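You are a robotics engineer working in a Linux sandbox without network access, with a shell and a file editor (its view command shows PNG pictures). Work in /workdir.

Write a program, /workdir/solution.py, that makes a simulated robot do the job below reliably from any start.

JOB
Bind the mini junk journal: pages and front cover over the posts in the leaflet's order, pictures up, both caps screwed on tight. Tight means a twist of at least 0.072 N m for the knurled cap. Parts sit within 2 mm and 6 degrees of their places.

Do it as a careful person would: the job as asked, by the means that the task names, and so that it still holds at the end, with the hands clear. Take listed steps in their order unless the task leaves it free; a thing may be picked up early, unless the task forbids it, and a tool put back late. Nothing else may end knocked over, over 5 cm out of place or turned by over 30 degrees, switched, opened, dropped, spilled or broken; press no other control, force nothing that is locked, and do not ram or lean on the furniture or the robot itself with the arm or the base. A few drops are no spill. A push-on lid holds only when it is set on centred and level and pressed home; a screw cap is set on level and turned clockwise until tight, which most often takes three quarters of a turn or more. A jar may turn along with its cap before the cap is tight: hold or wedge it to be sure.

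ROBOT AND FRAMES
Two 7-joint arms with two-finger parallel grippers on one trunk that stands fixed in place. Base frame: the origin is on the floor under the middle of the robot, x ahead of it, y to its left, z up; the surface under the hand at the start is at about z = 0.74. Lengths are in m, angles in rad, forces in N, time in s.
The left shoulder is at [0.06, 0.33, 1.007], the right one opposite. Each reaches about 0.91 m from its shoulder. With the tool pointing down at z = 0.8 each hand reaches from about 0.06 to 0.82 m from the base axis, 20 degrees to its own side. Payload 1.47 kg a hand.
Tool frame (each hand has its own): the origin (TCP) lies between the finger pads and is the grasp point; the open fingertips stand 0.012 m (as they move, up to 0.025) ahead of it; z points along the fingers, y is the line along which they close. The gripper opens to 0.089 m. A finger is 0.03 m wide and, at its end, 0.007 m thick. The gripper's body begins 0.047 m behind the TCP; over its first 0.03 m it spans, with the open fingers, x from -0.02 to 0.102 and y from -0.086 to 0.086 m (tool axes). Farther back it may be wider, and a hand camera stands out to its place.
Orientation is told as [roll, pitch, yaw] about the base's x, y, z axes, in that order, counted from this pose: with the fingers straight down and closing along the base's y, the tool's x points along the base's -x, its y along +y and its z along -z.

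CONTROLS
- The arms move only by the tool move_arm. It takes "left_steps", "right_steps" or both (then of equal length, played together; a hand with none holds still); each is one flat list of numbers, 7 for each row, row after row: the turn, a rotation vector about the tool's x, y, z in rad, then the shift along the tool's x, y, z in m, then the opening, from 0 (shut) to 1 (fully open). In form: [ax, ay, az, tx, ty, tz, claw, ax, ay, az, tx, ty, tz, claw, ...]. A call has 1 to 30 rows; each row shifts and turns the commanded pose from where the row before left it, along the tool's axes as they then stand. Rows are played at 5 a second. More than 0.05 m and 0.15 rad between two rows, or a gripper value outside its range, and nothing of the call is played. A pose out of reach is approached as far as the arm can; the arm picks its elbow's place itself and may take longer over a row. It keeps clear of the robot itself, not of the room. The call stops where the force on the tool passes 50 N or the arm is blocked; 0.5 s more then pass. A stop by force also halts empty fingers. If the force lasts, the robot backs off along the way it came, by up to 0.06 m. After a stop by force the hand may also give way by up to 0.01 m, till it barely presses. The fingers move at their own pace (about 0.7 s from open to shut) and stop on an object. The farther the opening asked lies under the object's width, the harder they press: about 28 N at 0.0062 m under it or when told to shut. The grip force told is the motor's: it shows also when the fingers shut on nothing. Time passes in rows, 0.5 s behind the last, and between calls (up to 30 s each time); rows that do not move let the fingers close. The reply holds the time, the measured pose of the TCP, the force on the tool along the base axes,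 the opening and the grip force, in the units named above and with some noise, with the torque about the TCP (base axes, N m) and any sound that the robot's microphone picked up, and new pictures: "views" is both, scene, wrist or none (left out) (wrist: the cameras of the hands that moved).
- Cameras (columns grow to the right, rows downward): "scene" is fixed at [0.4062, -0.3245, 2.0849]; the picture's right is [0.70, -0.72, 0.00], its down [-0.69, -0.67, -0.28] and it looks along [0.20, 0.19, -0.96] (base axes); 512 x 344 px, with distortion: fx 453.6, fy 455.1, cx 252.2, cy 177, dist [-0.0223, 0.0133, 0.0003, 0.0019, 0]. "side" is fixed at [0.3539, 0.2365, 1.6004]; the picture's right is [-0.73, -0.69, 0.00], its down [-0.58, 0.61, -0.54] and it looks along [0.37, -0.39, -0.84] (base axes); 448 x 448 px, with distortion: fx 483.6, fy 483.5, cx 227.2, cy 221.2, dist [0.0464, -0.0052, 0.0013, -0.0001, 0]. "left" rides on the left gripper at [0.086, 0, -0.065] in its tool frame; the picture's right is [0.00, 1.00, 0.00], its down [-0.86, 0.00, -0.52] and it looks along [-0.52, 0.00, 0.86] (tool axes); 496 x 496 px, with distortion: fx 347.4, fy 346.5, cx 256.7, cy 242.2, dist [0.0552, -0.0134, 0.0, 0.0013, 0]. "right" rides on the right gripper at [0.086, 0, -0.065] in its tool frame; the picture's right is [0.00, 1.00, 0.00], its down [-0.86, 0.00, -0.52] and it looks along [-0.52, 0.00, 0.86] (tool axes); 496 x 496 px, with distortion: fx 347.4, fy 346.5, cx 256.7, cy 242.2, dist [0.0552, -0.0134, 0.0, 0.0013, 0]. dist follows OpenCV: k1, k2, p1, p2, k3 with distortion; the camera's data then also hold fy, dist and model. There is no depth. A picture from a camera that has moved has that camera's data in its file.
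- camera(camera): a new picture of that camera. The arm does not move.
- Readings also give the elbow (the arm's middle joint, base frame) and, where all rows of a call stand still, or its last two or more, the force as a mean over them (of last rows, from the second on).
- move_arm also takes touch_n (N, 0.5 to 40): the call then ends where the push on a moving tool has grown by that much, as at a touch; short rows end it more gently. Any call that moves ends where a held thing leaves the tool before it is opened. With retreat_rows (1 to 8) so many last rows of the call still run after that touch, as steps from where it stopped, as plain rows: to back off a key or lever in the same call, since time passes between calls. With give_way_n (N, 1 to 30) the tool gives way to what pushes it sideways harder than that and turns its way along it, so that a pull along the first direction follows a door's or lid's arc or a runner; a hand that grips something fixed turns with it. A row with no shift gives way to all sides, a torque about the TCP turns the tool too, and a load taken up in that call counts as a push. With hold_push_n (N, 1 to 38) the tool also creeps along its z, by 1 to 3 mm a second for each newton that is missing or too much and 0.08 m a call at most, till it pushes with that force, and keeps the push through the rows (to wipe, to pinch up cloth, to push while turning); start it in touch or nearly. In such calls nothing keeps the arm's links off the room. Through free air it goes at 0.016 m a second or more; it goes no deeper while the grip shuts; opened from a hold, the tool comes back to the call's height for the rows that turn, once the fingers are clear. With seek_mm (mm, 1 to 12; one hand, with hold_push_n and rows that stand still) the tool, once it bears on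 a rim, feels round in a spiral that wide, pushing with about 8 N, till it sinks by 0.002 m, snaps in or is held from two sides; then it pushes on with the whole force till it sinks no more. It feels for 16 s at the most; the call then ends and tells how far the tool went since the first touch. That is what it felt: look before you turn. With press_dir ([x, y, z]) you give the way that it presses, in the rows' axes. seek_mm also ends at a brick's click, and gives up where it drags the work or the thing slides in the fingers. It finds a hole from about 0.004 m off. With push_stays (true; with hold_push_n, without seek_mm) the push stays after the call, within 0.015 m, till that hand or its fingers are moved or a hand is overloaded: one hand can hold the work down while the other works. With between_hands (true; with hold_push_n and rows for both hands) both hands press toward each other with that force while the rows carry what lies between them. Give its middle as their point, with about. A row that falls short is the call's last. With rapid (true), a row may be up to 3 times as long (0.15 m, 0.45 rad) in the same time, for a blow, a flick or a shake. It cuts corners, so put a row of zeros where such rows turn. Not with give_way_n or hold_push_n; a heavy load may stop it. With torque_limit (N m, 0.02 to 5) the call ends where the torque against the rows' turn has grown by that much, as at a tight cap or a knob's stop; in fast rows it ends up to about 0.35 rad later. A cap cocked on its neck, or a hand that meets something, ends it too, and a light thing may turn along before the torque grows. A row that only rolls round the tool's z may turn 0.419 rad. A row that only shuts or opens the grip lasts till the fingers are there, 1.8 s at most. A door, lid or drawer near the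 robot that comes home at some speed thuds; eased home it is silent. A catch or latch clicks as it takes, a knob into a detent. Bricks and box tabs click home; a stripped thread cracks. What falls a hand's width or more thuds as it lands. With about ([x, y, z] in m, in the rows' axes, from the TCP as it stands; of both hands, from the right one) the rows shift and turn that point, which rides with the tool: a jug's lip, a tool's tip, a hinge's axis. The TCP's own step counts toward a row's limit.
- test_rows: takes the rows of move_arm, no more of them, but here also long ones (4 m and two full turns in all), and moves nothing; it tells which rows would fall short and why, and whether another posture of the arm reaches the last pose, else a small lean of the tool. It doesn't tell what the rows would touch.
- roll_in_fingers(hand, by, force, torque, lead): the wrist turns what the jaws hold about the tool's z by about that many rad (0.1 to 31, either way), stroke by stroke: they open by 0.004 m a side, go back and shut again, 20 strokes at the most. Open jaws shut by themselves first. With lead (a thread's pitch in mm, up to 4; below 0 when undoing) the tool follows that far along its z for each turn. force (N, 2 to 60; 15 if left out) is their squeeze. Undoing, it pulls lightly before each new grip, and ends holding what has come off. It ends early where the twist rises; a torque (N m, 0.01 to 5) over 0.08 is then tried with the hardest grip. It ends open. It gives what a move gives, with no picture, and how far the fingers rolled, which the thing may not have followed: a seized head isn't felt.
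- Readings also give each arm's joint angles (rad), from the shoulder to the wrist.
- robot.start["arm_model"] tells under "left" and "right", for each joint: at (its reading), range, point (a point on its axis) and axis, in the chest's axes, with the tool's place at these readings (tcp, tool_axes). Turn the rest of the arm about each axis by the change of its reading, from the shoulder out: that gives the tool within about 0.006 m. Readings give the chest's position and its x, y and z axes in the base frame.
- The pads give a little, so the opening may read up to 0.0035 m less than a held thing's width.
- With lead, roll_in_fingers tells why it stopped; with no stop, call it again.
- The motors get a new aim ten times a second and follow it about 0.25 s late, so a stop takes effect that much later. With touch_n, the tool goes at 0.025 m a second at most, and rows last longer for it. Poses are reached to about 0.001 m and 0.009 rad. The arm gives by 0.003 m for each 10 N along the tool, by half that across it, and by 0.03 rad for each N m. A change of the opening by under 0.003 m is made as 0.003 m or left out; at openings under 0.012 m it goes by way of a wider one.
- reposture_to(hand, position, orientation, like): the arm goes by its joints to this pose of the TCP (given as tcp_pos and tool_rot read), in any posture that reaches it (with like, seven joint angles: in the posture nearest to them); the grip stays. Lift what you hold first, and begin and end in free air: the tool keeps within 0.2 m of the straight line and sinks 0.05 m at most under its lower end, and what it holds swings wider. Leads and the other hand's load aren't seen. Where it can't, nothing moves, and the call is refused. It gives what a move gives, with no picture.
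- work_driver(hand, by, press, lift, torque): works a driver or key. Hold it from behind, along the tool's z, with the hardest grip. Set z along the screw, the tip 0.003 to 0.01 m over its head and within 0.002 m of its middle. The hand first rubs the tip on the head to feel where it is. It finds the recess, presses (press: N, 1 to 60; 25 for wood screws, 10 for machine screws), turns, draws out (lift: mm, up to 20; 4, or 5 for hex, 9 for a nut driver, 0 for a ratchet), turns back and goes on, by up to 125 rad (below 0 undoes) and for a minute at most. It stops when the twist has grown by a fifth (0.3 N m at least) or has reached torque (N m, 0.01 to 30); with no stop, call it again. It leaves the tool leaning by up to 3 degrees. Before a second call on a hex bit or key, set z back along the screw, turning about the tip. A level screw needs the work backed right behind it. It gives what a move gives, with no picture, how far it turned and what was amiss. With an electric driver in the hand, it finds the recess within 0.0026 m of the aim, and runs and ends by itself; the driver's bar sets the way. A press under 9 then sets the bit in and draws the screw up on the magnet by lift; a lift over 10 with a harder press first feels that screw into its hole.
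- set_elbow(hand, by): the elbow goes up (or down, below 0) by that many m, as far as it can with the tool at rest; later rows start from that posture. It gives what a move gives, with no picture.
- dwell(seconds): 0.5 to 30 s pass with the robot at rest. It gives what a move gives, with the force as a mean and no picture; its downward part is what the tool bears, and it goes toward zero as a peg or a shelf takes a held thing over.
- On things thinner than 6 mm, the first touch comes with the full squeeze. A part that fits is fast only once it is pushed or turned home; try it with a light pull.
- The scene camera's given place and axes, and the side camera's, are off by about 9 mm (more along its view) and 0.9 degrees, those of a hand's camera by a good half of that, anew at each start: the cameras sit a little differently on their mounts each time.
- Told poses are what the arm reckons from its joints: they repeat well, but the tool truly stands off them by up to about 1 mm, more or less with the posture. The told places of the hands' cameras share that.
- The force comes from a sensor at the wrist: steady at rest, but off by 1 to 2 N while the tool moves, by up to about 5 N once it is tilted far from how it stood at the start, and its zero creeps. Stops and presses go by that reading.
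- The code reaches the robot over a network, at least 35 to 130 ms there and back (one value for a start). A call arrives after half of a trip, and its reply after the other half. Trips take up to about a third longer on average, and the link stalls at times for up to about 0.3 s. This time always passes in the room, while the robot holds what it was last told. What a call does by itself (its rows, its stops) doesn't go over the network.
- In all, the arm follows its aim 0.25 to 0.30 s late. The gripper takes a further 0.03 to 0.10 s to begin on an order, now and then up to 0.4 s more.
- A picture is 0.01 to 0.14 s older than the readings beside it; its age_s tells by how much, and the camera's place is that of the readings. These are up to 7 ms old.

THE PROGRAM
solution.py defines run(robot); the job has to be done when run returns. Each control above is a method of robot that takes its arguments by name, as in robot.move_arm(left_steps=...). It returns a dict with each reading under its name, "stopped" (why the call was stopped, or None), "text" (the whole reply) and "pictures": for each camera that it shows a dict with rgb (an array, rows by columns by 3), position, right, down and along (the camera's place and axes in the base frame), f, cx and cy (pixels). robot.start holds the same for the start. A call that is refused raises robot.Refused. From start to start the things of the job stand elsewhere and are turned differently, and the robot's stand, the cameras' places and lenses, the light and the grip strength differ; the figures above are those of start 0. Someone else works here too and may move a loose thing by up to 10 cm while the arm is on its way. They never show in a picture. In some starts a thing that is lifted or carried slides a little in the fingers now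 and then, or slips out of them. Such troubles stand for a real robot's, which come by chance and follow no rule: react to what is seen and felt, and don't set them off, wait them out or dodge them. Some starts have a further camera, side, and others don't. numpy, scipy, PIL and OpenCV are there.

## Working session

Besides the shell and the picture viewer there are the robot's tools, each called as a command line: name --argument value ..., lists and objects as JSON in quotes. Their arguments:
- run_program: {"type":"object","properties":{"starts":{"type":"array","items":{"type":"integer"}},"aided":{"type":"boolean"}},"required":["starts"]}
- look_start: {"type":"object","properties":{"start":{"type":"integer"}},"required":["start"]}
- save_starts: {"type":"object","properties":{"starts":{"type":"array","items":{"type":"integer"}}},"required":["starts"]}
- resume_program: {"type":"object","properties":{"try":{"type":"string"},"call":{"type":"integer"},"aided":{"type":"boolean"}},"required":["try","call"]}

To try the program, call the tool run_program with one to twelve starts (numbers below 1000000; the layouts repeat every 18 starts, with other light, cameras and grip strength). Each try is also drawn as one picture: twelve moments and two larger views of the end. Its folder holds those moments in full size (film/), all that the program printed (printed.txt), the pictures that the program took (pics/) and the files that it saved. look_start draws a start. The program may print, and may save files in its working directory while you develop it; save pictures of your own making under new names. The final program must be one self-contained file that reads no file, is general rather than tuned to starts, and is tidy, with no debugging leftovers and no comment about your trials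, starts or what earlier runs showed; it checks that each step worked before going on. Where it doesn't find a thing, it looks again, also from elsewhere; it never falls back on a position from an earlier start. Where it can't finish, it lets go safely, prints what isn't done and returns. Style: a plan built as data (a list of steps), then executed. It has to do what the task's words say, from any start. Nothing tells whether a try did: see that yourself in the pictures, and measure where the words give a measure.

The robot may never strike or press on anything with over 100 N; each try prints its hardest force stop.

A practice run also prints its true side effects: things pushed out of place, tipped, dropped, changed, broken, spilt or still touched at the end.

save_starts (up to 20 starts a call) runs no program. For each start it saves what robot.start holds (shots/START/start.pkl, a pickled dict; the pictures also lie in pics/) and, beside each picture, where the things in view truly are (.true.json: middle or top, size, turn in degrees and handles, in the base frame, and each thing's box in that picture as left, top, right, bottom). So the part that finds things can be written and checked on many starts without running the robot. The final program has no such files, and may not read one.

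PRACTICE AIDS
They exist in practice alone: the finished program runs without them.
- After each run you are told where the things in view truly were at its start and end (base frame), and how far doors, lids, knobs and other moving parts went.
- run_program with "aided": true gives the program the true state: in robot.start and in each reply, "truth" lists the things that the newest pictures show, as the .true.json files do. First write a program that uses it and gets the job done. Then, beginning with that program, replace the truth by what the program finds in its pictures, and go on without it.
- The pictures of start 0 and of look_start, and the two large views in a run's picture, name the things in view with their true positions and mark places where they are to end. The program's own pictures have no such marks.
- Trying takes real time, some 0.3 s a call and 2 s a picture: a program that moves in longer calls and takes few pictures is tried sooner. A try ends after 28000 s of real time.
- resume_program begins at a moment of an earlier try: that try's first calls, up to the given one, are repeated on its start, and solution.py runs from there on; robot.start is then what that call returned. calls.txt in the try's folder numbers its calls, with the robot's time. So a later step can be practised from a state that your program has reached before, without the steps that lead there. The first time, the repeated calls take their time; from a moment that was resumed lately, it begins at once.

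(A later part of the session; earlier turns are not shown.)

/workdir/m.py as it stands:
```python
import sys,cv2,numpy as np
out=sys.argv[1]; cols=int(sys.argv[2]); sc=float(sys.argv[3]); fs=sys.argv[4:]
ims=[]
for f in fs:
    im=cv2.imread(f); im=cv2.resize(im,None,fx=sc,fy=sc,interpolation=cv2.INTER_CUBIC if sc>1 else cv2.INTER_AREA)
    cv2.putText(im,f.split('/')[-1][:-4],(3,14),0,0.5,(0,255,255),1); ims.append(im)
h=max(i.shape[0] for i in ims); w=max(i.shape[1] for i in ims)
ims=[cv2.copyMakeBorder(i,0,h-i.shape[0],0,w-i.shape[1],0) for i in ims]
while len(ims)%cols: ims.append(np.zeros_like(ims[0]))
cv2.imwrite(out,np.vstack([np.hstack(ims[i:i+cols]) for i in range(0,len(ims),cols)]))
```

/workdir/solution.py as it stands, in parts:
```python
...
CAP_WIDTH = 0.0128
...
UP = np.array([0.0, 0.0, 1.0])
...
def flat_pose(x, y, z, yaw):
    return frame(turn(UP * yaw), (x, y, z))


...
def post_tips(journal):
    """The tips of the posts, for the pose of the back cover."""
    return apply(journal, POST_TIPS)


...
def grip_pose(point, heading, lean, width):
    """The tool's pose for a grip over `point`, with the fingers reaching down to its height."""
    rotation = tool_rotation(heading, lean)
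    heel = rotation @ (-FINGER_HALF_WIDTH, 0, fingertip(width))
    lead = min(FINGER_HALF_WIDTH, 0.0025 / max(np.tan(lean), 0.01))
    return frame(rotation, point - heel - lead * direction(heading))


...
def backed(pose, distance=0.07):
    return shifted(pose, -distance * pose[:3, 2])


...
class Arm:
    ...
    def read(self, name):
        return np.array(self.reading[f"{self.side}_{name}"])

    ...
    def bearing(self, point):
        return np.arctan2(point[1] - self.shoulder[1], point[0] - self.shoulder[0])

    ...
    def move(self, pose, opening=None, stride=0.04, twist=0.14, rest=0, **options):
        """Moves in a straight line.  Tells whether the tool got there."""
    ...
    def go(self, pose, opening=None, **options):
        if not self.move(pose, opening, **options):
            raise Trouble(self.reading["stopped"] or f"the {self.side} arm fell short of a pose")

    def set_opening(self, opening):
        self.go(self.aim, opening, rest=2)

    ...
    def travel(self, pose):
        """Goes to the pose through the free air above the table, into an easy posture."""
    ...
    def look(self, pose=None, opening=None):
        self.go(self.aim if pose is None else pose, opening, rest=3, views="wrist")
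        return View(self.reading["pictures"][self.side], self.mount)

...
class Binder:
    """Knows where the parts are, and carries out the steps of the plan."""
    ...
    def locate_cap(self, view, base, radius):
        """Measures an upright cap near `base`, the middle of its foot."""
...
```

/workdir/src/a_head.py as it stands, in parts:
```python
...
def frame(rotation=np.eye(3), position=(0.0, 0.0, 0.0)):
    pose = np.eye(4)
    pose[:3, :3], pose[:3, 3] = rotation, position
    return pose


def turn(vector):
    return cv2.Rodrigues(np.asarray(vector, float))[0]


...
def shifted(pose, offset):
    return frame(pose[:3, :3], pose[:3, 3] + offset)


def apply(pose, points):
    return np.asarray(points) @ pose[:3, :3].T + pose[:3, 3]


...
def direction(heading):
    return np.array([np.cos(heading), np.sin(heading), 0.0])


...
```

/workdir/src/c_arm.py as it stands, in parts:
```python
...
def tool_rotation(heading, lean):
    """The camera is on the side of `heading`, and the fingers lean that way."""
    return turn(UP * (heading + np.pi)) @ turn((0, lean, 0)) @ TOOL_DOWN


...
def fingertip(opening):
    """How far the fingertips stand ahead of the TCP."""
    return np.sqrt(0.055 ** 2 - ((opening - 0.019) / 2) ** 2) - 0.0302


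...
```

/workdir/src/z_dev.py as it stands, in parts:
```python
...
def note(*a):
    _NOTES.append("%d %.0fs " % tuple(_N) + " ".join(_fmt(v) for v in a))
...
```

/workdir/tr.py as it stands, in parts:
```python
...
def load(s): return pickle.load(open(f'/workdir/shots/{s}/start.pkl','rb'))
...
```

View /workdir/runs/009_start1/film.png

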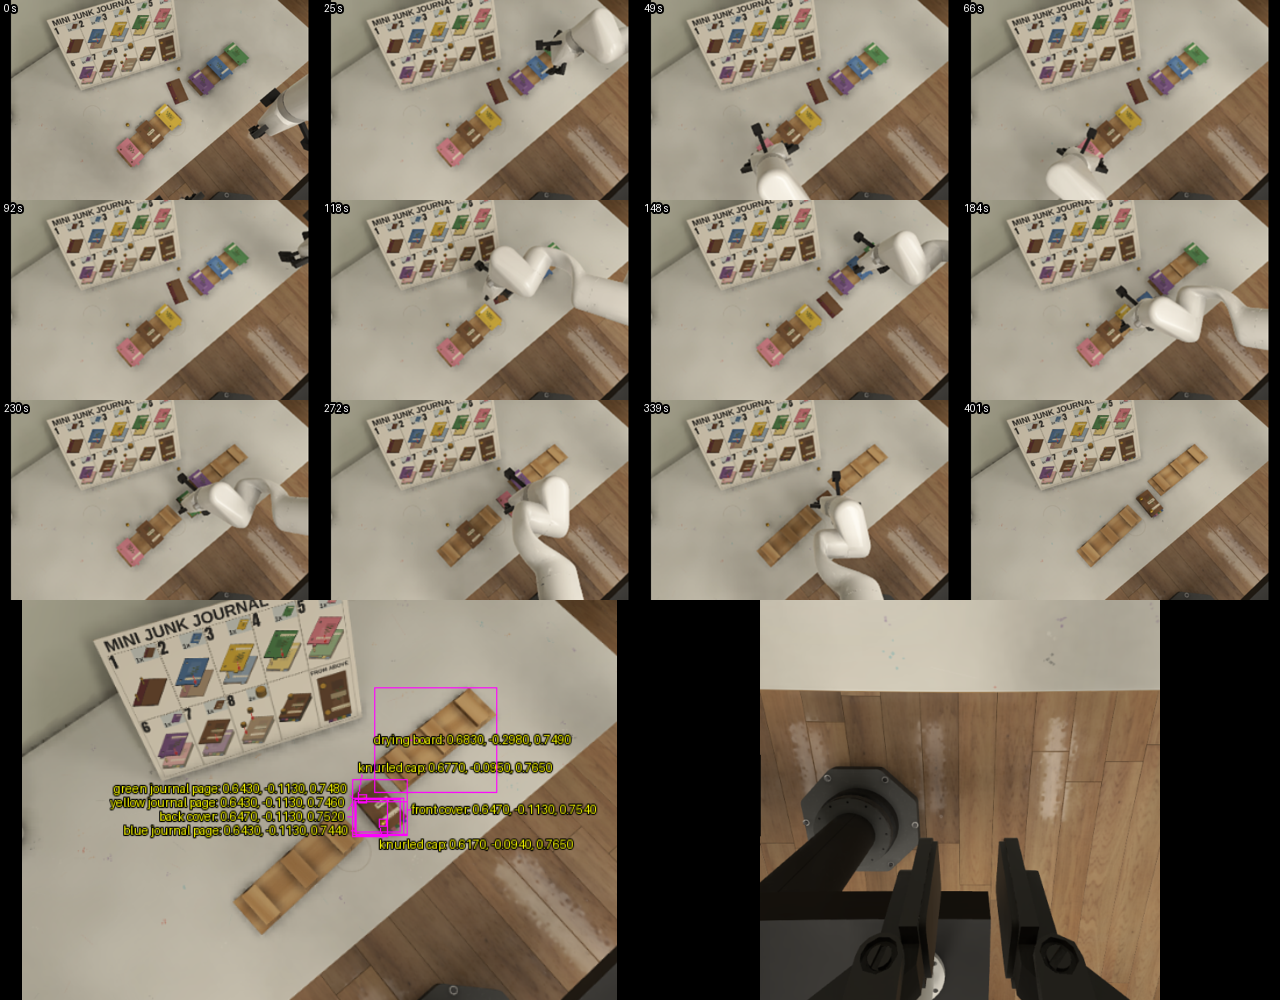

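```bash
cd /workdir && cat > mkx.py <<'E'
import sys,pickle,glob,numpy as np
run,body=sys.argv[1:3]
D=pickle.load(open(f'runs/{run}/log.pkl','rb'))
src=''.join(open(f).read() for f in sorted(glob.glob('src/[a-e]_*.py')))
st={k:v for k,v in D['start'].items() if k!='text'}
src+='\n_START=%r\n_MOUNTS=%r\n'%(st,{k:v.tolist() for k,v in D['mounts'].items()})
src+='''
def setup(robot):
    now=robot.start; robot.start=_START; b=Binder(robot)
    for a in b.arms:
        a.reading=now; a.aim=a.pose; a.mount=np.array(_MOUNTS[a.side]); a.opening=a.width
    return b
'''+open(body).read()+open('src/z_dev.py').read()
open('solution.py','w').write(src)
E
cat > x1.py <<'E'
def run(robot):
    b=setup(robot); a=b.arms[0]
    J=flat_pose(0.6468,-0.1136,0.743,np.radians(-92))
    def tr(r):
        note('truth',[ (t['name'][:5],t['centre'],t['yaw']) for t in r.get('truth',[]) if t['name'][:4] in('knur','back')].__repr__())
    for post,push in ((0,12),):
        tip=post_tips(J)[post]; base=np.array([*tip[:2],0.759]); h=a.bearing(tip)
        for stroke in range(4):
            a.travel(backed(grip_pose(base+UP*.002,h+1.1,0,CAP_WIDTH)))
            v=a.look(opening=.074); tr(a.reading)
            c=b.locate_cap(v,base,.01); base=c if c is not None else base
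            g=grip_pose(base+UP*.002,h+1.1,0,CAP_WIDTH)
            a.go(backed(g,.03),.026); a.go(g,stride=.01,rest=1); a.set_opening(0.0)
            note('grip',a.width,a.read('grasp_force'),a.read('force'),a.read('moment'),a.pose)
            a.move(a.aim,rest=8,hold_push_n=push); note('push',a.read('force'),a.read('moment'),a.pose)
            m0=a.read('moment')[2]
            for k in range(11):
                a.move(a.aim@flat_pose(0,0,0,.2),twist=.1,rest=2,hold_push_n=push)
                note('turn',k,a.read('force'),a.read('moment'),a.pose,a.width,str(a.reading['stopped'])[:80])
                if abs(a.read('moment')[2]-m0)>.11: break
            else: k=None
            a.move(a.aim,.026,rest=2); a.move(backed(a.aim,.07))
            if k is not None: break
        v=a.look(opening=.074); tr(a.reading)
E
python3 mkx.py 009_start1 x1.py
```

```text
(no output)
```

resume_program --try "009_start1" --call 243 --aided true

```text
start 1: the program ran to its end; ended at 532 s after 81 calls; force stops 0; side effects: none; picture: runs/010_start1/film.png
truly, at the start (base frame, m): back cover middle [0.716, -0.111, 0.752], turned -108.0 degrees; blue journal page middle [0.679, -0.299, 0.759], turned -89.0 degrees; yellow journal page middle [0.651, -0.014, 0.759], turned -86.0 degrees; green journal page middle [0.68, -0.394, 0.759], turned -89.0 degrees; pink journal page middle [0.637, 0.175, 0.759], turned -86.0 degrees; purple journal page middle [0.678, -0.204, 0.759], turned -89.0 degrees; front cover middle [0.648, 0.081, 0.759], turned -86.0 degrees; knurled cap middle [0.73, 0.123, 0.747], turned -156.0 degrees; knurled cap middle [0.783, -0.175, 0.747], turned 176.0 degrees; drying board middle [0.683, -0.298, 0.749], turned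 -89.0 degrees; drying board middle [0.648, 0.081, 0.749], turned -86.0 degrees
truly, at the end (base frame, m): back cover middle [0.666, -0.109, 0.752], turned -96.0 degrees; blue journal page middle [0.662, -0.109, 0.744], turned -96.0 degrees; yellow journal page middle [0.662, -0.108, 0.746], turned -96.0 degrees; green journal page middle [0.662, -0.109, 0.748], turned -96.0 degrees; pink journal page middle [0.662, -0.109, 0.75], turned -96.0 degrees; purple journal page middle [0.662, -0.109, 0.752], turned -95.0 degrees; front cover middle [0.665, -0.109, 0.754], turned -96.0 degrees; knurled cap middle [0.697, -0.093, 0.764], turned 43.0 degrees; knurled cap middle [0.638, -0.087, 0.765], turned -177.0 degrees; drying board middle [0.648, 0.081, 0.749], turned -86.0 degrees; drying board middle [0.683, -0.298, 0.749], turned -89.0 degrees; leaflet middle [0.974, -0.047, 0.873], turned -110.0 degrees
```

```bash
cd /workdir && cut -c1-200 runs/010_start1/notes.txt
```

```text
3 403s truth [('back ', [0.647, -0.113, 0.752], -91.0), ('knurl', [0.677, -0.095, 0.765], -174.0), ('knurl', [0.617, -0.094, 0.765], -173.0)]
3 403s cap 0.782 <0.6783 -0.0961 0.7590 0.0>
6 407s grip 0.0128 27.7 [0.0000 0.100 0.800] [-0.0200 -0.0100 0.0000] <0.6787 -0.0963 0.7854 83.8>
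7 410s push [-2.5 -0.600 11.7] [-0.0900 0.110 0.0100] <0.6809 -0.0954 0.7853 83.8>
8 411s turn 0 [-2.3 -0.100 12.1] [-0.0500 0.0600 0.0100] <0.6814 -0.0952 0.7853 72.3> 0.0128 None
9 413s turn 1 [-0.700 0.500 11.4] [-0.0600 0.0200 0.0100] <0.6816 -0.0952 0.7850 61.2> 0.0128 None
10 414s turn 2 [-0.900 0.700 11.1] [-0.0500 0.0600 0.0000] <0.6817 -0.0952 0.7850 49.5> 0.0128 None
11 416s turn 3 [-2.0 0.200 12.4] [-0.0400 -0.0100 0.0000] <0.6820 -0.0952 0.7849 38.1> 0.0128 None
12 418s turn 4 [-0.900 0.400 12.2] [-0.0300 -0.100 0.0100] <0.6822 -0.0948 0.7847 26.4> 0.0128 None
13 419s turn 5 [-0.300 1.3 10.7] [0.0300 -0.0800 0.0000] <0.6822 -0.0948 0.7847 15.1> 0.0128 None
14 421s turn 6 [-0.400 0.100 12.0] [-0.0600 -0.0500 0.0100] <0.6823 -0.0945 0.7846 3.7> 0.0128 None
15 422s turn 7 [-0.100 1.2 11.7] [0.0100 -0.0200 0.0100] <0.6822 -0.0945 0.7845 -7.6> 0.0128 None
16 424s turn 8 [-1.4 0.800 13.1] [-0.0300 -0.0400 0.0000] <0.6824 -0.0946 0.7844 -19.2> 0.0128 None
17 426s turn 9 [0.700 0.900 11.6] [-0.100 -0.0400 0.0100] <0.6823 -0.0947 0.7844 -30.7> 0.0128 None
18 427s turn 10 [-0.100 0.800 13.2] [-0.120 -0.0400 0.0000] <0.6824 -0.0946 0.7843 -42.3> 0.0128 None
23 436s truth [('back ', [0.652, -0.113, 0.752], -92.0), ('knurl', [0.683, -0.095, 0.765], 61.0), ('knurl', [0.623, -0.092, 0.765], -174.0)]
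23 436s cap 0.782 <0.6840 -0.0961 0.7590 -0.0>
26 440s grip 0.0128 27.7 [0.100 0.200 1.4] [-0.0400 0.0300 0.0100] <0.6844 -0.0964 0.7857 83.8>
27 443s push [-2.0 -0.900 11.5] [-0.100 0.140 0.0100] <0.6866 -0.0953 0.7853 83.8>
28 444s turn 0 [-0.800 1.0 10.9] [-0.0400 0.0300 0.0100] <0.6870 -0.0952 0.7852 72.2> 0.0128 None
29 446s turn 1 [-1.1 0.700 12.1] [-0.0300 0.110 0.0100] <0.6871 -0.0951 0.7851 61.1> 0.0128 None
30 448s turn 2 [-1.4 0.500 11.9] [-0.0800 0.0200 0.0100] <0.6875 -0.0952 0.7851 49.5> 0.0128 None
31 449s turn 3 [-1.9 0.700 11.7] [-0.0700 -0.0300 -0.0100] <0.6876 -0.0951 0.7850 38.0> 0.0128 None
32 451s turn 4 [-0.500 0.500 11.8] [-0.0500 -0.0300 0.0000] <0.6877 -0.0949 0.7849 26.7> 0.0128 None
33 452s turn 5 [-0.700 -0.100 11.7] [-0.0600 -0.0700 0.0100] <0.6878 -0.0945 0.7849 15.2> 0.0128 None
34 454s turn 6 [-0.300 0.800 11.8] [-0.0200 -0.0300 0.0100] <0.6879 -0.0945 0.7849 3.8> 0.0128 None
35 456s turn 7 [0.300 1.0 12.5] [-0.0900 0.0000 0.0100] <0.6878 -0.0945 0.7848 -7.5> 0.0128 None
36 457s turn 8 [-0.700 0.700 12.8] [0.0400 -0.0300 0.0100] <0.6879 -0.0945 0.7847 -19.3> 0.0128 None
37 459s turn 9 [0.800 0.600 12.6] [-0.0700 0.0200 0.0000] <0.6878 -0.0945 0.7846 -30.7> 0.0128 None
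38 460s turn 10 [0.300 1.2 12.0] [-0.0600 -0.0700 0.0000] <0.6878 -0.0945 0.7845 -42.1> 0.0128 None
43 469s truth [('back ', [0.657, -0.112, 0.752], -94.0), ('knurl', [0.688, -0.095, 0.765], -64.0), ('knurl', [0.629, -0.091, 0.765], -176.0)]
43 469s cap 0.769 <0.6894 -0.0958 0.7590 0.0>
46 474s grip 0.0128 27.6 [0.300 0.0000 0.300] [-0.0200 0.0500 0.0000] <0.6899 -0.0959 0.7854 83.8>
47 476s push [-2.2 -0.700 12.6] [-0.0900 0.160 0.0000] <0.6921 -0.0951 0.7849 83.7>
48 478s turn 0 [-1.2 0.200 11.6] [-0.0100 0.0900 0.0100] <0.6924 -0.0951 0.7849 72.3> 0.0128 None
49 479s turn 1 [-1.6 0.300 11.4] [-0.0300 0.0100 0.0100] <0.6927 -0.0955 0.7850 61.0> 0.0128 None
50 481s turn 2 [-0.300 0.0000 12.1] [-0.0500 0.0500 0.0100] <0.6928 -0.0954 0.7849 49.4> 0.0128 None
51 482s turn 3 [-1.3 -0.300 12.9] [-0.0500 0.0100 0.0100] <0.6929 -0.0952 0.7848 38.0> 0.0128 None
52 484s turn 4 [-1.3 -0.300 12.4] [-0.0400 -0.0500 0.0000] <0.6932 -0.0950 0.7847 26.5> 0.0128 None
53 486s turn 5 [0.200 0.700 12.2] [-0.0600 -0.0300 0.0100] <0.6931 -0.0951 0.7847 15.1> 0.0128 None
54 487s turn 6 [-0.900 -0.800 12.5] [0.0300 -0.0300 0.0200] <0.6932 -0.0945 0.7845 3.5> 0.0128 None
55 489s turn 7 [0.100 0.500 12.4] [-0.0400 -0.0700 0.0100] <0.6931 -0.0946 0.7844 -7.6> 0.0128 None
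56 490s turn 8 [1.2 1.2 11.3] [-0.0900 0.0000 0.0100] <0.6931 -0.0946 0.7844 -19.4> 0.0128 None
57 492s turn 9 [-1.1 -0.700 13.1] [-0.0300 0.0100 0.0100] <0.6931 -0.0946 0.7843 -30.5> 0.0128 None
58 494s turn 10 [0.400 0.800 12.7] [-0.0800 -0.0200 0.0100] <0.6930 -0.0947 0.7843 -42.0> 0.0128 None
63 503s truth [('back ', [0.662, -0.111, 0.752], -95.0), ('knurl', [0.693, -0.095, 0.765], 170.0), ('knurl', [0.634, -0.09, 0.765], -177.0)]
63 503s cap 0.782 <0.6940 -0.0951 0.7590 0.0>
66 507s grip 0.0128 27.9 [0.0000 0.500 1.0] [-0.0700 -0.0200 0.0100] <0.6941 -0.0948 0.7854 83.7>
67 510s push [-2.4 -0.300 11.3] [-0.0900 0.0500 0.0100] <0.6961 -0.0941 0.7852 83.7>
68 511s turn 0 [-0.100 -0.400 11.7] [-0.0500 0.0500 0.0200] <0.6969 -0.0937 0.7848 72.5> 0.0128 None
69 513s turn 1 [-0.300 -0.300 11.9] [-0.110 -0.0400 0.0200] <0.6970 -0.0937 0.7847 61.0> 0.0128 None
70 514s turn 2 [-0.200 -0.200 11.5] [-0.0200 -0.0700 0.0200] <0.6970 -0.0937 0.7846 49.5> 0.0128 None
71 516s turn 3 [-0.300 0.200 11.9] [-0.0700 -0.0400 0.0100] <0.6971 -0.0935 0.7845 38.0> 0.0128 None
72 518s turn 4 [-0.800 -0.300 12.0] [-0.0900 -0.0800 0.0200] <0.6972 -0.0935 0.7844 26.5> 0.0128 None
73 519s turn 5 [-0.700 -0.200 11.7] [0.0000 -0.0100 0.0100] <0.6973 -0.0933 0.7843 15.2> 0.0128 None
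74 521s turn 6 [-0.600 0.100 11.6] [-0.100 -0.0300 0.0000] <0.6973 -0.0935 0.7844 3.7> 0.0128 None
75 522s turn 7 [-0.800 -0.500 13.2] [-0.0700 0.0500 0.0100] <0.6975 -0.0935 0.7844 -7.6> 0.0128 None
76 524s turn 8 [-1.2 -0.200 12.7] [-0.0300 -0.110 0.0100] <0.6977 -0.0934 0.7843 -19.3> 0.0128 None
77 526s turn 9 [1.4 1.0 10.6] [-0.100 -0.0700 0.0000] <0.6976 -0.0936 0.7843 -30.7> 0.0128 None
78 527s turn 10 [0.100 0.0000 11.9] [-0.0800 -0.0100 0.0000] <0.6976 -0.0936 0.7842 -42.0> 0.0128 None
81 532s truth [('back ', [0.666, -0.109, 0.752], -96.0), ('knurl', [0.697, -0.093, 0.764], 43.0), ('knurl', [0.638, -0.087, 0.765], -177.0)]
```

```bash
cd /workdir && cat > x1.py <<'E'
def run(robot):
    b=setup(robot); a=b.arms[0]
    J=flat_pose(0.6468,-0.1136,0.743,np.radians(-92))
    def tr(r):
        note('truth',[ (t['name'][:5],t['centre'],t['yaw']) for t in r.get('truth',[]) if t['name'][:4] in('knur','back')].__repr__())
    for post,push in ((0,15),):
        tip=post_tips(J)[post]; base=np.array([*tip[:2],0.759]); h=a.bearing(tip)
        for stroke in range(14):
            a.travel(backed(grip_pose(base+UP*.002,h+1.3,0,CAP_WIDTH)))
            v=a.look(opening=.074); tr(a.reading)
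            c=b.locate_cap(v,base,.01); base=c if c is not None else base
            g=grip_pose(base+UP*.002,h+1.3,0,CAP_WIDTH)
            a.go(backed(g,.03),.026); a.go(g,stride=.01,rest=1); a.set_opening(0.0)
            p0=a.pose
            a.move(shifted(a.aim,-.003*direction(h)),stride=.0005,rest=3,hold_push_n=push); note('push',a.read('force'),a.read('moment'),1e3*(a.pose-p0)[:3,3])
            m0=a.read('moment')[2];M=[]
            for k in range(6):
                a.move(a.aim@flat_pose(0,0,0,.43),twist=.1,rest=2,hold_push_n=push)
                M.append(a.read('moment')[2])
                if abs(a.read('moment')[2]-m0)>.16: break
            else: k=None
            note('turn',M,a.read('force'),1e3*(a.pose-p0)[:3,3],a.width,str(a.reading['stopped'])[:80])
            a.move(a.aim,.026,rest=2); a.move(backed(a.aim,.07))
            if k is not None: break
        v=a.look(opening=.074); tr(a.reading)
E
python3 mkx.py 009_start1 x1.py
```

```text
(no output)
```

resume_program --try "009_start1" --call 243 --aided true

```text
start 1: the program ran to its end; ended at 800 s after 211 calls; force stops 0; side effects: none; picture: runs/011_start1/film.png
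truly, at the start (base frame, m): back cover middle [0.716, -0.111, 0.752], turned -108.0 degrees; blue journal page middle [0.679, -0.299, 0.759], turned -89.0 degrees; yellow journal page middle [0.651, -0.014, 0.759], turned -86.0 degrees; green journal page middle [0.68, -0.394, 0.759], turned -89.0 degrees; pink journal page middle [0.637, 0.175, 0.759], turned -86.0 degrees; purple journal page middle [0.678, -0.204, 0.759], turned -89.0 degrees; front cover middle [0.648, 0.081, 0.759], turned -86.0 degrees; knurled cap middle [0.73, 0.123, 0.747], turned -156.0 degrees; knurled cap middle [0.783, -0.175, 0.747], turned 176.0 degrees; drying board middle [0.683, -0.298, 0.749], turned -89.0 degrees; drying board middle [0.648, 0.081, 0.749], turned -86.0 degrees
truly, at the end (base frame, m): back cover middle [0.699, -0.112, 0.752], turned -42.0 degrees; blue journal page middle [0.697, -0.114, 0.744], turned -42.0 degrees; yellow journal page middle [0.697, -0.114, 0.746], turned -42.0 degrees; green journal page middle [0.697, -0.114, 0.748], turned -42.0 degrees; pink journal page middle [0.697, -0.115, 0.75], turned -42.0 degrees; purple journal page middle [0.697, -0.114, 0.752], turned -42.0 degrees; front cover middle [0.699, -0.112, 0.754], turned -42.0 degrees; knurled cap middle [0.705, -0.077, 0.762], turned -157.0 degrees; knurled cap middle [0.665, -0.121, 0.765], turned -124.0 degrees; drying board middle [0.661, -0.301, 0.749], turned -80.0 degrees; drying board middle [0.657, 0.139, 0.749], turned -81.0 degrees; leaflet middle [0.974, -0.047, 0.873], turned -110.0 degrees
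```

```bash
cd /workdir && grep -v ' cap ' runs/011_start1/notes.txt | cut -c1-200
```

```text
3 403s truth [('back ', [0.647, -0.113, 0.752], -91.0), ('knurl', [0.677, -0.095, 0.765], -174.0), ('knurl', [0.617, -0.094, 0.765], -173.0)]
7 410s push [-1.6 0.0000 15.3] [-0.0700 0.0600 0.0000] [1.2 0.500 -0.200]
13 422s turn [0.0100 0.0000 0.0100 -0.0100 0.0000 0.0100] [0.0000 0.900 14.9] [1.1 2.1 -0.900] 0.0131 None
18 432s truth [('back ', [0.651, -0.113, 0.752], -92.0), ('knurl', [0.681, -0.095, 0.765], 40.0), ('knurl', [0.621, -0.093, 0.765], -174.0)]
22 440s push [-1.2 -0.400 14.9] [-0.0100 0.0500 0.0100] [2.2 0.800 -0.700]
28 452s turn [0.0100 0.0000 0.0100 0.0100 0.0000 0.0100] [-0.200 0.200 15.2] [2.9 1.8 -1.7] 0.0128 None
33 461s truth [('back ', [0.654, -0.111, 0.752], -93.0), ('knurl', [0.685, -0.094, 0.765], -109.0), ('knurl', [0.625, -0.091, 0.765], -174.0)]
37 468s push [-0.900 0.300 15.1] [-0.0900 0.0400 0.0000] [1.1 0.300 -0.200]
43 480s turn [0.0200 0.0100 0.0100 0.0200 0.0100 0.0100] [-1.0 0.200 16.0] [1.5 0.800 -1.4] 0.0131 None
48 489s truth [('back ', [0.657, -0.11, 0.752], -93.0), ('knurl', [0.688, -0.093, 0.764], 104.0), ('knurl', [0.628, -0.09, 0.765], -175.0)]
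52 496s push [-1.2 -0.100 14.6] [-0.0700 0.0700 0.0000] [1.1 0.400 -0.400]
58 508s turn [0.0200 0.0100 0.0100 0.0100 0.0100 0.0100] [-0.600 0.900 16.1] [1.8 1.6 -1.6] 0.0128 None
63 519s truth [('back ', [0.66, -0.109, 0.752], -94.0), ('knurl', [0.691, -0.092, 0.764], -41.0), ('knurl', [0.631, -0.088, 0.765], -175.0)]
67 526s push [-0.500 0.500 14.1] [-0.0900 -0.0100 0.0100] [1.2 0.400 -0.500]
73 538s turn [0.0100 0.0200 0.0100 0.0000 0.0100 0.0100] [-1.1 0.200 14.9] [1.6 1.0 -1.5] 0.0131 None
78 547s truth [('back ', [0.662, -0.108, 0.752], -94.0), ('knurl', [0.693, -0.091, 0.764], 172.0), ('knurl', [0.633, -0.087, 0.765], -176.0)]
82 554s push [0.400 -0.300 14.1] [-0.0600 -0.0100 0.0100] [1.5 0.900 -0.500]
88 566s turn [0.0100 0.0000 0.0100 0.0100 0.0100 0.0100] [-1.1 0.0000 15.4] [1.8 0.900 -1.5] 0.0128 None
93 575s truth [('back ', [0.664, -0.106, 0.752], -94.0), ('knurl', [0.695, -0.09, 0.763], 24.0), ('knurl', [0.636, -0.085, 0.765], -176.0)]
97 583s push [0.200 -0.100 14.4] [-0.100 0.0700 0.0100] [1.5 0.600 -0.200]
103 595s turn [0.0200 0.0100 -0.0100 0.0100 0.0100 0.0100] [-1.4 -0.300 14.8] [1.6 1.1 -1.5] 0.0128 None
108 604s truth [('back ', [0.667, -0.104, 0.752], -95.0), ('knurl', [0.698, -0.088, 0.763], -122.0), ('knurl', [0.638, -0.083, 0.765], -176.0)]
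112 611s push [-0.900 0.100 14.8] [-0.0800 0.0500 -0.0100] [0.900 0.500 -0.400]
118 623s turn [0.0100 0.0100 0.0200 0.0100 0.0100 0.0200] [-0.400 -0.900 15.8] [1.5 0.100 -1.7] 0.0128 None
123 632s truth [('back ', [0.668, -0.102, 0.752], -94.0), ('knurl', [0.7, -0.086, 0.763], 94.0), ('knurl', [0.64, -0.081, 0.765], -176.0)]
127 639s push [0.200 -0.500 14.4] [-0.0200 -0.0100 0.0100] [0.900 0.400 -0.200]
133 651s turn [0.0100 0.0100 0.0000 0.0100 0.0100 0.0100] [0.300 -0.200 13.9] [1.7 0.600 -1.6] 0.0128 None
138 661s truth [('back ', [0.671, -0.1, 0.752], -95.0), ('knurl', [0.703, -0.084, 0.762], -54.0), ('knurl', [0.643, -0.079, 0.765], -177.0)]
142 668s push [-0.700 0.400 15.1] [-0.100 0.0200 0.0000] [1.2 0.700 -0.500]
148 680s turn [0.0000 0.0100 0.0200 0.0200 0.0400 0.0400] [0.600 -1.6 14.6] [1.7 -1.0 -3.2] 0.0128 None
153 691s truth [('back ', [0.673, -0.099, 0.752], -95.0), ('knurl', [0.704, -0.083, 0.762], 174.0), ('knurl', [0.644, -0.078, 0.765], -177.0)]
157 698s push [-2.4 -1.0 14.9] [-0.0800 0.0500 0.0100] [0.200 0.200 -0.1000]
163 710s turn [0.0200 0.0600 0.0800 0.0900 0.110 0.110] [0.100 -1.1 15.8] [1.7 0.400 -4.8] 0.0128 None
168 719s truth [('back ', [0.686, -0.051, 0.752], 177.0), ('knurl', [0.704, -0.082, 0.762], 78.0), ('knurl', [0.707, -0.022, 0.765], 95.0)]
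172 726s push [-3.2 -1.3 15.1] [-0.0900 0.0600 0.0000] [0.400 0.100 -0.1000]
178 738s turn [0.0400 0.0400 0.0900 0.130 0.120 0.110] [0.900 -2.1 15.9] [2.7 -2.6 -4.8] 0.0128 None
183 747s truth [('back ', [0.735, -0.062, 0.752], 95.0), ('knurl', [0.706, -0.083, 0.762], -8.0), ('knurl', [0.766, -0.078, 0.765], 13.0)]
187 754s push [-2.6 -1.2 15.3] [-0.0400 0.0400 0.0100] [1.4 0.400 0.0000]
193 766s turn [0.0300 0.0800 0.110 0.100 0.100 0.0900] [-1.7 -1.0 14.8] [1.2 -0.500 -5.0] 0.0128 None
198 776s truth [('back ', [0.727, -0.112, 0.752], 2.0), ('knurl', [0.707, -0.083, 0.762], -107.0), ('knurl', [0.709, -0.142, 0.765], -80.0)]
202 783s push [-0.800 -0.500 14.2] [0.0300 0.0500 -0.0100] [1.3 0.400 -0.1000]
208 795s turn [0.0400 0.0700 0.120 0.120 0.100 0.0900] [1.3 -1.0 14.1] [2.1 -1.3 -4.9] 0.0128 None
211 800s truth [('back ', [0.699, -0.112, 0.752], -42.0), ('knurl', [0.705, -0.077, 0.762], -157.0), ('knurl', [0.665, -0.121, 0.765], -124.0)]
```

```bash
cd /workdir && cat > x1.py <<'E'
def run(robot):
    b=setup(robot); a,l=b.arms
    J=flat_pose(0.6468,-0.1136,0.743,np.radians(-92))
    def tr(r):
        note('truth',[ (t['name'][:5],t['centre'],t['yaw']) for t in r.get('truth',[]) if t['name'][:4] in('knur','back')].__repr__())
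    tip=post_tips(J)[0]; base=np.array([*tip[:2],0.759]); h=a.bearing(tip)
    a.travel(backed(grip_pose(base+UP*.002,h,0,CAP_WIDTH)))
    v=a.look(opening=.074); tr(a.reading); base=b.locate_cap(v,base,.01)
    a.go(shifted(a.aim,[-.05,-.2,.1]),.026)
    c=apply(J,(.008,-.04,.013)); hh=-0.25
    for roll in (-np.pi/2,np.pi/2):
        R=tool_rotation(hh,.8)@turn(UP*roll)
        if R[1,0]>0: break
    low=min((R@(0,s*.007,fingertip(0)) for s in(-1,1)),key=lambda p:p[2])
    P=frame(R,c-low)
    l.travel(shifted(P,UP*.03)); note('left',l.read('joint angles')); l.set_opening(0)
    l.move(shifted(P,-UP*.005),stride=.005,touch_n=4); note('touch',l.pose-P,l.read('force'))
    l.move(l.aim,rest=8,hold_push_n=10,push_stays=True,press_dir=list(map(float,-l.aim[2,:3]))); note('hold',1e3*(l.pose-P)[:3,3],l.read('force'))
    g=grip_pose(base+UP*.003,h+.9,0,CAP_WIDTH)
    note(a.move(backed(g,.07)),a.move(g,stride=.01,rest=1),a.pose,a.reading['text'][-300:])
    tr(robot.camera(camera='scene'));robot.camera(camera='side')
    for stroke in range(16):
        a.set_opening(0.0); m0=a.read('moment')[2];M=[]
        if stroke<9:
            ok=a.move(shifted(a.aim,-UP*.00025)@flat_pose(0,0,0,2.2),twist=.14,rest=2);M.append(a.read('moment')[2])
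        else:
            for k in range(10):
                ok=a.move(a.aim@flat_pose(0,0,0,.22),twist=.08,rest=2); M.append(a.read('moment')[2])
        note('turn',ok,m0,M,a.read('force'),a.pose,a.width,a.read('grasp_force'),[k for k in a.reading if 'hand' in k])
        a.set_opening(.022); g=shifted(g,-UP*.00025*(stroke<9)); a.move(g,rest=1)
        r=robot.camera(camera='right');tr(r)
    note(r['text'])
E
python3 mkx.py 009_start1 x1.py
```

```text
(no output)
```

resume_program --try "009_start1" --call 243 --aided true

```text
start 1: the program ran to its end; ended at 687 s after 156 calls; force stops 0; side effects: journal front is still touched; picture: runs/012_start1/film.png
truly, at the start (base frame, m): back cover middle [0.716, -0.111, 0.752], turned -108.0 degrees; blue journal page middle [0.679, -0.299, 0.759], turned -89.0 degrees; yellow journal page middle [0.651, -0.014, 0.759], turned -86.0 degrees; green journal page middle [0.68, -0.394, 0.759], turned -89.0 degrees; pink journal page middle [0.637, 0.175, 0.759], turned -86.0 degrees; purple journal page middle [0.678, -0.204, 0.759], turned -89.0 degrees; front cover middle [0.648, 0.081, 0.759], turned -86.0 degrees; knurled cap middle [0.73, 0.123, 0.747], turned -156.0 degrees; knurled cap middle [0.783, -0.175, 0.747], turned 176.0 degrees; drying board middle [0.683, -0.298, 0.749], turned -89.0 degrees; drying board middle [0.648, 0.081, 0.749], turned -86.0 degrees
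truly, at the end (base frame, m): back cover middle [0.648, -0.114, 0.752], turned -92.0 degrees; blue journal page middle [0.644, -0.114, 0.744], turned -92.0 degrees; yellow journal page middle [0.645, -0.114, 0.746], turned -92.0 degrees; green journal page middle [0.645, -0.114, 0.748], turned -92.0 degrees; pink journal page middle [0.645, -0.114, 0.75], turned -92.0 degrees; purple journal page middle [0.645, -0.114, 0.752], turned -91.0 degrees; front cover middle [0.649, -0.114, 0.754], turned -91.0 degrees; knurled cap middle [0.679, -0.096, 0.762], turned 152.0 degrees; knurled cap middle [0.619, -0.094, 0.765], turned -173.0 degrees; drying board middle [0.648, 0.081, 0.749], turned -86.0 degrees; drying board middle [0.683, -0.298, 0.749], turned -89.0 degrees; leaflet middle [0.974, -0.047, 0.873], turned -110.0 degrees
```

```bash
cd /workdir && grep -v ' cap ' runs/012_start1/notes.txt | cut -c1-220; ls runs/012_start1/pics | grep -E 'scene|side'
```

```text
3 402s truth [('back ', [0.647, -0.113, 0.752], -91.0), ('knurl', [0.677, -0.095, 0.765], -174.0), ('knurl', [0.617, -0.094, 0.765], -173.0)]
6 411s left [1.3 0.846 -0.707 1.8 -0.709 -0.0490 3.0]
8 414s touch <-0.0007 -0.0001 -0.0025 165.8> [-0.300 -0.500 2.3]
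9 417s hold [-0.408 -0.149 -3.5] [-3.2 1.2 10.2]
11 423s True True <0.6780 -0.0952 0.7859 72.4> : 0.1
right_joint angles: [0.258, 0.873, 0.155, 1.288, -0.143, 0.993, -0.826]
right_elbow: [0.3071, -0.256, 1.1559]
right joints allow a turn about the tool's z of: [4.363, -2.443]
chest position: [-0.0003, 0.0001, 1.0071]
chest axes: [[1.0, 0.0, 0.0003], [0.0, 1.0, -0.0001], [-0.0003, 0.0001, 1.0]]
12 0s truth [('back ', [0.647, -0.114, 0.752], -91.0), ('knurl', [0.678, -0.095, 0.765], -174.0), ('knurl', [0.618, -0.094, 0.765], -173.0)]
15 429s turn True 0.0100 [0.0000] [0.600 0.0000 0.600] <0.6781 -0.0956 0.7861 -53.7> 0.0128 28.2 []
18 0s truth [('back ', [0.648, -0.114, 0.752], -91.0), ('knurl', [0.678, -0.095, 0.765], 60.0), ('knurl', [0.618, -0.094, 0.765], -173.0)]
20 440s turn True 0.0200 [-0.0100] [1.3 0.300 1.1] <0.6781 -0.0953 0.7861 -53.9> 0.0128 28.2 []
23 0s truth [('back ', [0.648, -0.114, 0.752], -91.0), ('knurl', [0.678, -0.095, 0.765], -66.0), ('knurl', [0.618, -0.094, 0.765], -173.0)]
25 451s turn True 0.0100 [-0.0100] [0.700 -0.200 0.700] <0.6784 -0.0956 0.7858 -53.7> 0.0128 28.0 []
28 0s truth [('back ', [0.648, -0.114, 0.752], -91.0), ('knurl', [0.678, -0.096, 0.764], 168.0), ('knurl', [0.618, -0.094, 0.765], -173.0)]
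30 462s turn True 0.0000 [-0.0100] [1.0 0.100 0.200] <0.6784 -0.0959 0.7863 -53.7> 0.0128 27.5 []
33 0s truth [('back ', [0.648, -0.114, 0.752], -91.0), ('knurl', [0.678, -0.096, 0.764], 42.0), ('knurl', [0.618, -0.094, 0.765], -173.0)]
35 473s turn True 0.0000 [0.0000] [1.2 0.100 0.400] <0.6784 -0.0956 0.7863 -53.8> 0.0128 27.8 []
38 0s truth [('back ', [0.648, -0.114, 0.752], -91.0), ('knurl', [0.678, -0.095, 0.764], -84.0), ('knurl', [0.618, -0.094, 0.765], -173.0)]
40 485s turn True 0.0000 [0.0000] [0.800 -0.200 0.400] <0.6782 -0.0954 0.7865 -53.8> 0.0128 27.9 []
43 0s truth [('back ', [0.648, -0.114, 0.752], -91.0), ('knurl', [0.678, -0.095, 0.764], 149.0), ('knurl', [0.618, -0.094, 0.765], -173.0)]
45 496s turn True 0.0200 [0.0000] [1.0 0.200 0.400] <0.6783 -0.0955 0.7858 -53.8> 0.0128 28.1 []
48 0s truth [('back ', [0.648, -0.114, 0.752], -91.0), ('knurl', [0.678, -0.095, 0.763], 23.0), ('knurl', [0.618, -0.094, 0.765], -173.0)]
50 507s turn True 0.0100 [-0.0100] [0.800 0.200 0.600] <0.6783 -0.0955 0.7861 -53.7> 0.0128 27.7 []
53 0s truth [('back ', [0.648, -0.114, 0.752], -91.0), ('knurl', [0.678, -0.095, 0.763], -103.0), ('knurl', [0.618, -0.094, 0.765], -173.0)]
55 518s turn True 0.0100 [-0.0100] [0.600 0.300 0.600] <0.6783 -0.0955 0.7862 -53.9> 0.0128 27.9 []
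58 0s truth [('back ', [0.648, -0.114, 0.752], -91.0), ('knurl', [0.678, -0.095, 0.763], 131.0), ('knurl', [0.618, -0.094, 0.765], -173.0)]
69 542s turn True 0.0000 [-0.0100 -0.0100 -0.0100 -0.0100 -0.0100 0.0000 0.0000 -0.0100 0.0000 0.0000] [0.500 0.0000 0.700] <0.6783 -0.0956 0.7841 -53.5> 0.0128 27.9 []
72 0s truth [('back ', [0.648, -0.114, 0.752], -91.0), ('knurl', [0.678, -0.095, 0.763], 5.0), ('knurl', [0.618, -0.094, 0.765], -173.0)]
83 565s turn True 0.0000 [-0.0100 -0.0100 -0.0100 -0.0200 -0.0100 0.0000 0.0000 -0.0100 -0.0100 0.0100] [0.700 -0.100 0.600] <0.6782 -0.0954 0.7842 -53.7> 0.0128 27.8 []
86 0s truth [('back ', [0.648, -0.114, 0.752], -91.0), ('knurl', [0.678, -0.095, 0.762], -121.0), ('knurl', [0.618, -0.094, 0.765], -173.0)]
97 588s turn True 0.0200 [0.0200 0.0200 0.0500 0.0400 0.0400 0.0200 0.0300 0.0400 0.0400 0.0300] [-1.1 1.3 0.800] <0.6783 -0.0951 0.7847 -53.5> 0.0128 28.0 []
100 0s truth [('back ', [0.648, -0.114, 0.752], -92.0), ('knurl', [0.679, -0.096, 0.762], -173.0), ('knurl', [0.619, -0.094, 0.765], -173.0)]
111 611s turn True 0.0000 [0.0500 0.0600 0.0500 0.0500 0.0500 0.0500 0.0300 0.0400 0.0600 0.0100] [-1.5 1.9 0.400] <0.6779 -0.0953 0.7841 -53.6> 0.0128 28.3 []
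114 0s truth [('back ', [0.648, -0.114, 0.752], -92.0), ('knurl', [0.679, -0.096, 0.762], 177.0), ('knurl', [0.619, -0.094, 0.765], -173.0)]
125 635s turn True -0.0100 [0.0600 0.0600 0.0500 0.0600 0.0600 0.0600 0.0500 0.0400 0.0500 0.0400] [1.3 0.600 0.400] <0.6781 -0.0953 0.7846 -53.6> 0.0128 27.9 []
128 0s truth [('back ', [0.648, -0.114, 0.752], -92.0), ('knurl', [0.679, -0.096, 0.762], 169.0), ('knurl', [0.619, -0.094, 0.765], -173.0)]
139 658s turn True 0.0000 [0.0600 0.0700 0.0700 0.0600 0.0500 0.0600 0.0600 0.0500 0.0500 0.0400] [0.500 0.100 0.300] <0.6782 -0.0954 0.7843 -53.4> 0.0128 28.2 []
142 0s truth [('back ', [0.648, -0.114, 0.752], -92.0), ('knurl', [0.679, -0.096, 0.762], 160.0), ('knurl', [0.619, -0.094, 0.765], -174.0)]
153 681s turn True 0.0000 [0.0600 0.0600 0.0700 0.0700 0.0500 0.0700 0.0600 0.0300 0.0500 0.0500] [0.200 0.700 0.900] <0.6783 -0.0957 0.7845 -53.4> 0.0128 28.3 []
156 0s truth [('back ', [0.648, -0.114, 0.752], -92.0), ('knurl', [0.679, -0.096, 0.762], 152.0), ('knurl', [0.619, -0.094, 0.765], -173.0)]
156 0s taken
298_scene.json
298_scene.png
299_side.json
299_side.png
```

```bash
cd /workdir && sed -n '322,334p' runs/012_start1/calls.txt; python3 m.py v/a.png 3 1.0 runs/012_start1/pics/298_scene.png runs/012_start1/pics/299_side.png $(ls runs/012_start1/pics/*right.png | tail -1)
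cat > x1.py <<'E'
def run(robot):
    b=setup(robot); a,l=b.arms
    def tr(r):
        note('truth',[ (t['name'][:5],t['centre'],t['yaw']) for t in r.get('truth',[]) if t['name'][:4] in('knur','back')].__repr__())
    tr(robot.camera(camera='right'))
    for kw in (dict(by=6,force=15,torque=.09,lead=.7),dict(by=6,force=60,torque=.1,lead=.7),dict(by=6,force=60,torque=.14,lead=.7),dict(by=6,force=60,torque=.2,lead=.7)):
        r=robot.roll_in_fingers(hand='right',**kw); a.reading=r
        note(kw,{k:v for k,v in r.items() if not k.startswith(('left','chest','text','right_j','right_e','pict','truth'))})
        tr(robot.camera(camera='right'))
E
python3 mkx.py 009_start1 x1.py
```

```text
322 558.4 s move_arm
323 560.1 s move_arm
324 561.7 s move_arm
325 563.3 s move_arm
326 564.9 s move_arm
327 566.4 s move_arm
328 570.4 s move_arm
329 570.4 s camera
330 572.1 s move_arm
331 573.7 s move_arm
332 575.3 s move_arm
333 576.9 s move_arm
334 578.5 s move_arm
```

resume_program --try "012_start1" --call 329 --aided true

```text
start 1: the program ran to its end; ended at 650 s after 9 calls; force stops 0; side effects: journal front is still touched; picture: runs/013_start1/film.png
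truly, at the start (base frame, m): back cover middle [0.716, -0.111, 0.752], turned -108.0 degrees; blue journal page middle [0.679, -0.299, 0.759], turned -89.0 degrees; yellow journal page middle [0.651, -0.014, 0.759], turned -86.0 degrees; green journal page middle [0.68, -0.394, 0.759], turned -89.0 degrees; pink journal page middle [0.637, 0.175, 0.759], turned -86.0 degrees; purple journal page middle [0.678, -0.204, 0.759], turned -89.0 degrees; front cover middle [0.648, 0.081, 0.759], turned -86.0 degrees; knurled cap middle [0.73, 0.123, 0.747], turned -156.0 degrees; knurled cap middle [0.783, -0.175, 0.747], turned 176.0 degrees; drying board middle [0.683, -0.298, 0.749], turned -89.0 degrees; drying board middle [0.648, 0.081, 0.749], turned -86.0 degrees
truly, at the end (base frame, m): back cover middle [0.649, -0.115, 0.752], turned -93.0 degrees; blue journal page middle [0.645, -0.115, 0.744], turned -93.0 degrees; yellow journal page middle [0.645, -0.115, 0.746], turned -93.0 degrees; green journal page middle [0.645, -0.115, 0.748], turned -93.0 degrees; pink journal page middle [0.645, -0.115, 0.75], turned -92.0 degrees; purple journal page middle [0.645, -0.115, 0.752], turned -92.0 degrees; front cover middle [0.649, -0.115, 0.754], turned -92.0 degrees; knurled cap middle [0.68, -0.098, 0.762], turned 168.0 degrees; knurled cap middle [0.62, -0.095, 0.765], turned -174.0 degrees; drying board middle [0.648, 0.081, 0.749], turned -86.0 degrees; drying board middle [0.683, -0.298, 0.749], turned -89.0 degrees; leaflet middle [0.974, -0.047, 0.873], turned -110.0 degrees
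```

```bash
cd /workdir && cut -c1-900 runs/013_start1/notes.txt
```

```text
1 0s truth [('back ', [0.648, -0.114, 0.752], -91.0), ('knurl', [0.678, -0.095, 0.762], -121.0), ('knurl', [0.618, -0.094, 0.765], -173.0)]
2 582s STOP the twist at the wrist rose to the torque asked for
2 582s {'by': 6, 'force': 15, 'torque': 0.09, 'lead': 0.7} {'stopped': 'the twist at the wrist rose to the torque asked for', 'time': 582.5, 'right_tcp_pos': [0.6785, -0.095, 0.7853], 'right_tool_rot': [0.002, -0.003, -2.358], 'right_force': [-0.1, -0.2, 1.0], 'right_mean force': [0.07, -0.07, 0.58], 'right_moment': [0.03, -0.02, 0.0], 'right_grip_width': 0.02, 'right_grasp_force': 0.0, 'fingers rolled': 0.175, 'strokes': 2}
3 0s truth [('back ', [0.648, -0.114, 0.752], -91.0), ('knurl', [0.678, -0.095, 0.762], -149.0), ('knurl', [0.618, -0.094, 0.765], -173.0)]
4 595s STOP the twist at the wrist rose to the torque asked for
4 595s {'by': 6, 'force': 60, 'torque': 0.1, 'lead': 0.7} {'stopped': 'the twist at the wrist rose to the torque asked for', 'time': 594.7, 'right_tcp_pos': [0.6785, -0.095, 0.7851], 'right_tool_rot': [0.005, -0.002, -2.571], 'right_force': [-0.3, 0.2, 0.5], 'right_mean force': [-0.21, -0.03, 0.48], 'right_moment': [-0.02, -0.06, 0.0], 'right_grip_width': 0.02, 'right_grasp_force': 0.0, 'fingers rolled': 0.017, 'strokes': 2}
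5 0s truth [('back ', [0.648, -0.114, 0.752], -91.0), ('knurl', [0.678, -0.095, 0.762], -161.0)]
6 616s STOP the twist at the wrist rose to the torque asked for
6 616s {'by': 6, 'force': 60, 'torque': 0.14, 'lead': 0.7} {'stopped': 'the twist at the wrist rose to the torque asked for', 'time': 616.3, 'right_tcp_pos': [0.6792, -0.0956, 0.7852], 'right_tool_rot': [-0.001, 0.002, 0.972], 'right_force': [-0.3, -0.2, 0.8], 'right_mean force': [-0.14, -0.13, 0.72], 'right_moment': [0.02, -0.06, 0.0], 'right_grip_width': 0.02, 'right_grasp_force': 0.1, 'fingers rolled': 2.897, 'strokes': 3}
7 0s truth [('back ', [0.648, -0.114, 0.752], -92.0), ('knurl', [0.679, -0.096, 0.762], 180.0), ('knurl', [0.619, -0.094, 0.765], -173.0)]
8 650s {'by': 6, 'force': 60, 'torque': 0.2, 'lead': 0.7} {'stopped': None, 'time': 649.5, 'right_tcp_pos': [0.6793, -0.0952, 0.7849], 'right_tool_rot': [0.004, -0.004, 1.255], 'right_force': [-0.2, 0.2, 0.6], 'right_mean force': [0.26, 0.06, 0.85], 'right_moment': [-0.03, -0.03, 0.01], 'right_grip_width': 0.02, 'right_grasp_force': 0.0, 'fingers rolled': 6.004, 'strokes': 3}
9 0s truth [('back ', [0.649, -0.115, 0.752], -93.0), ('knurl', [0.68, -0.098, 0.762], 168.0), ('knurl', [0.62, -0.095, 0.765], -174.0)]
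```

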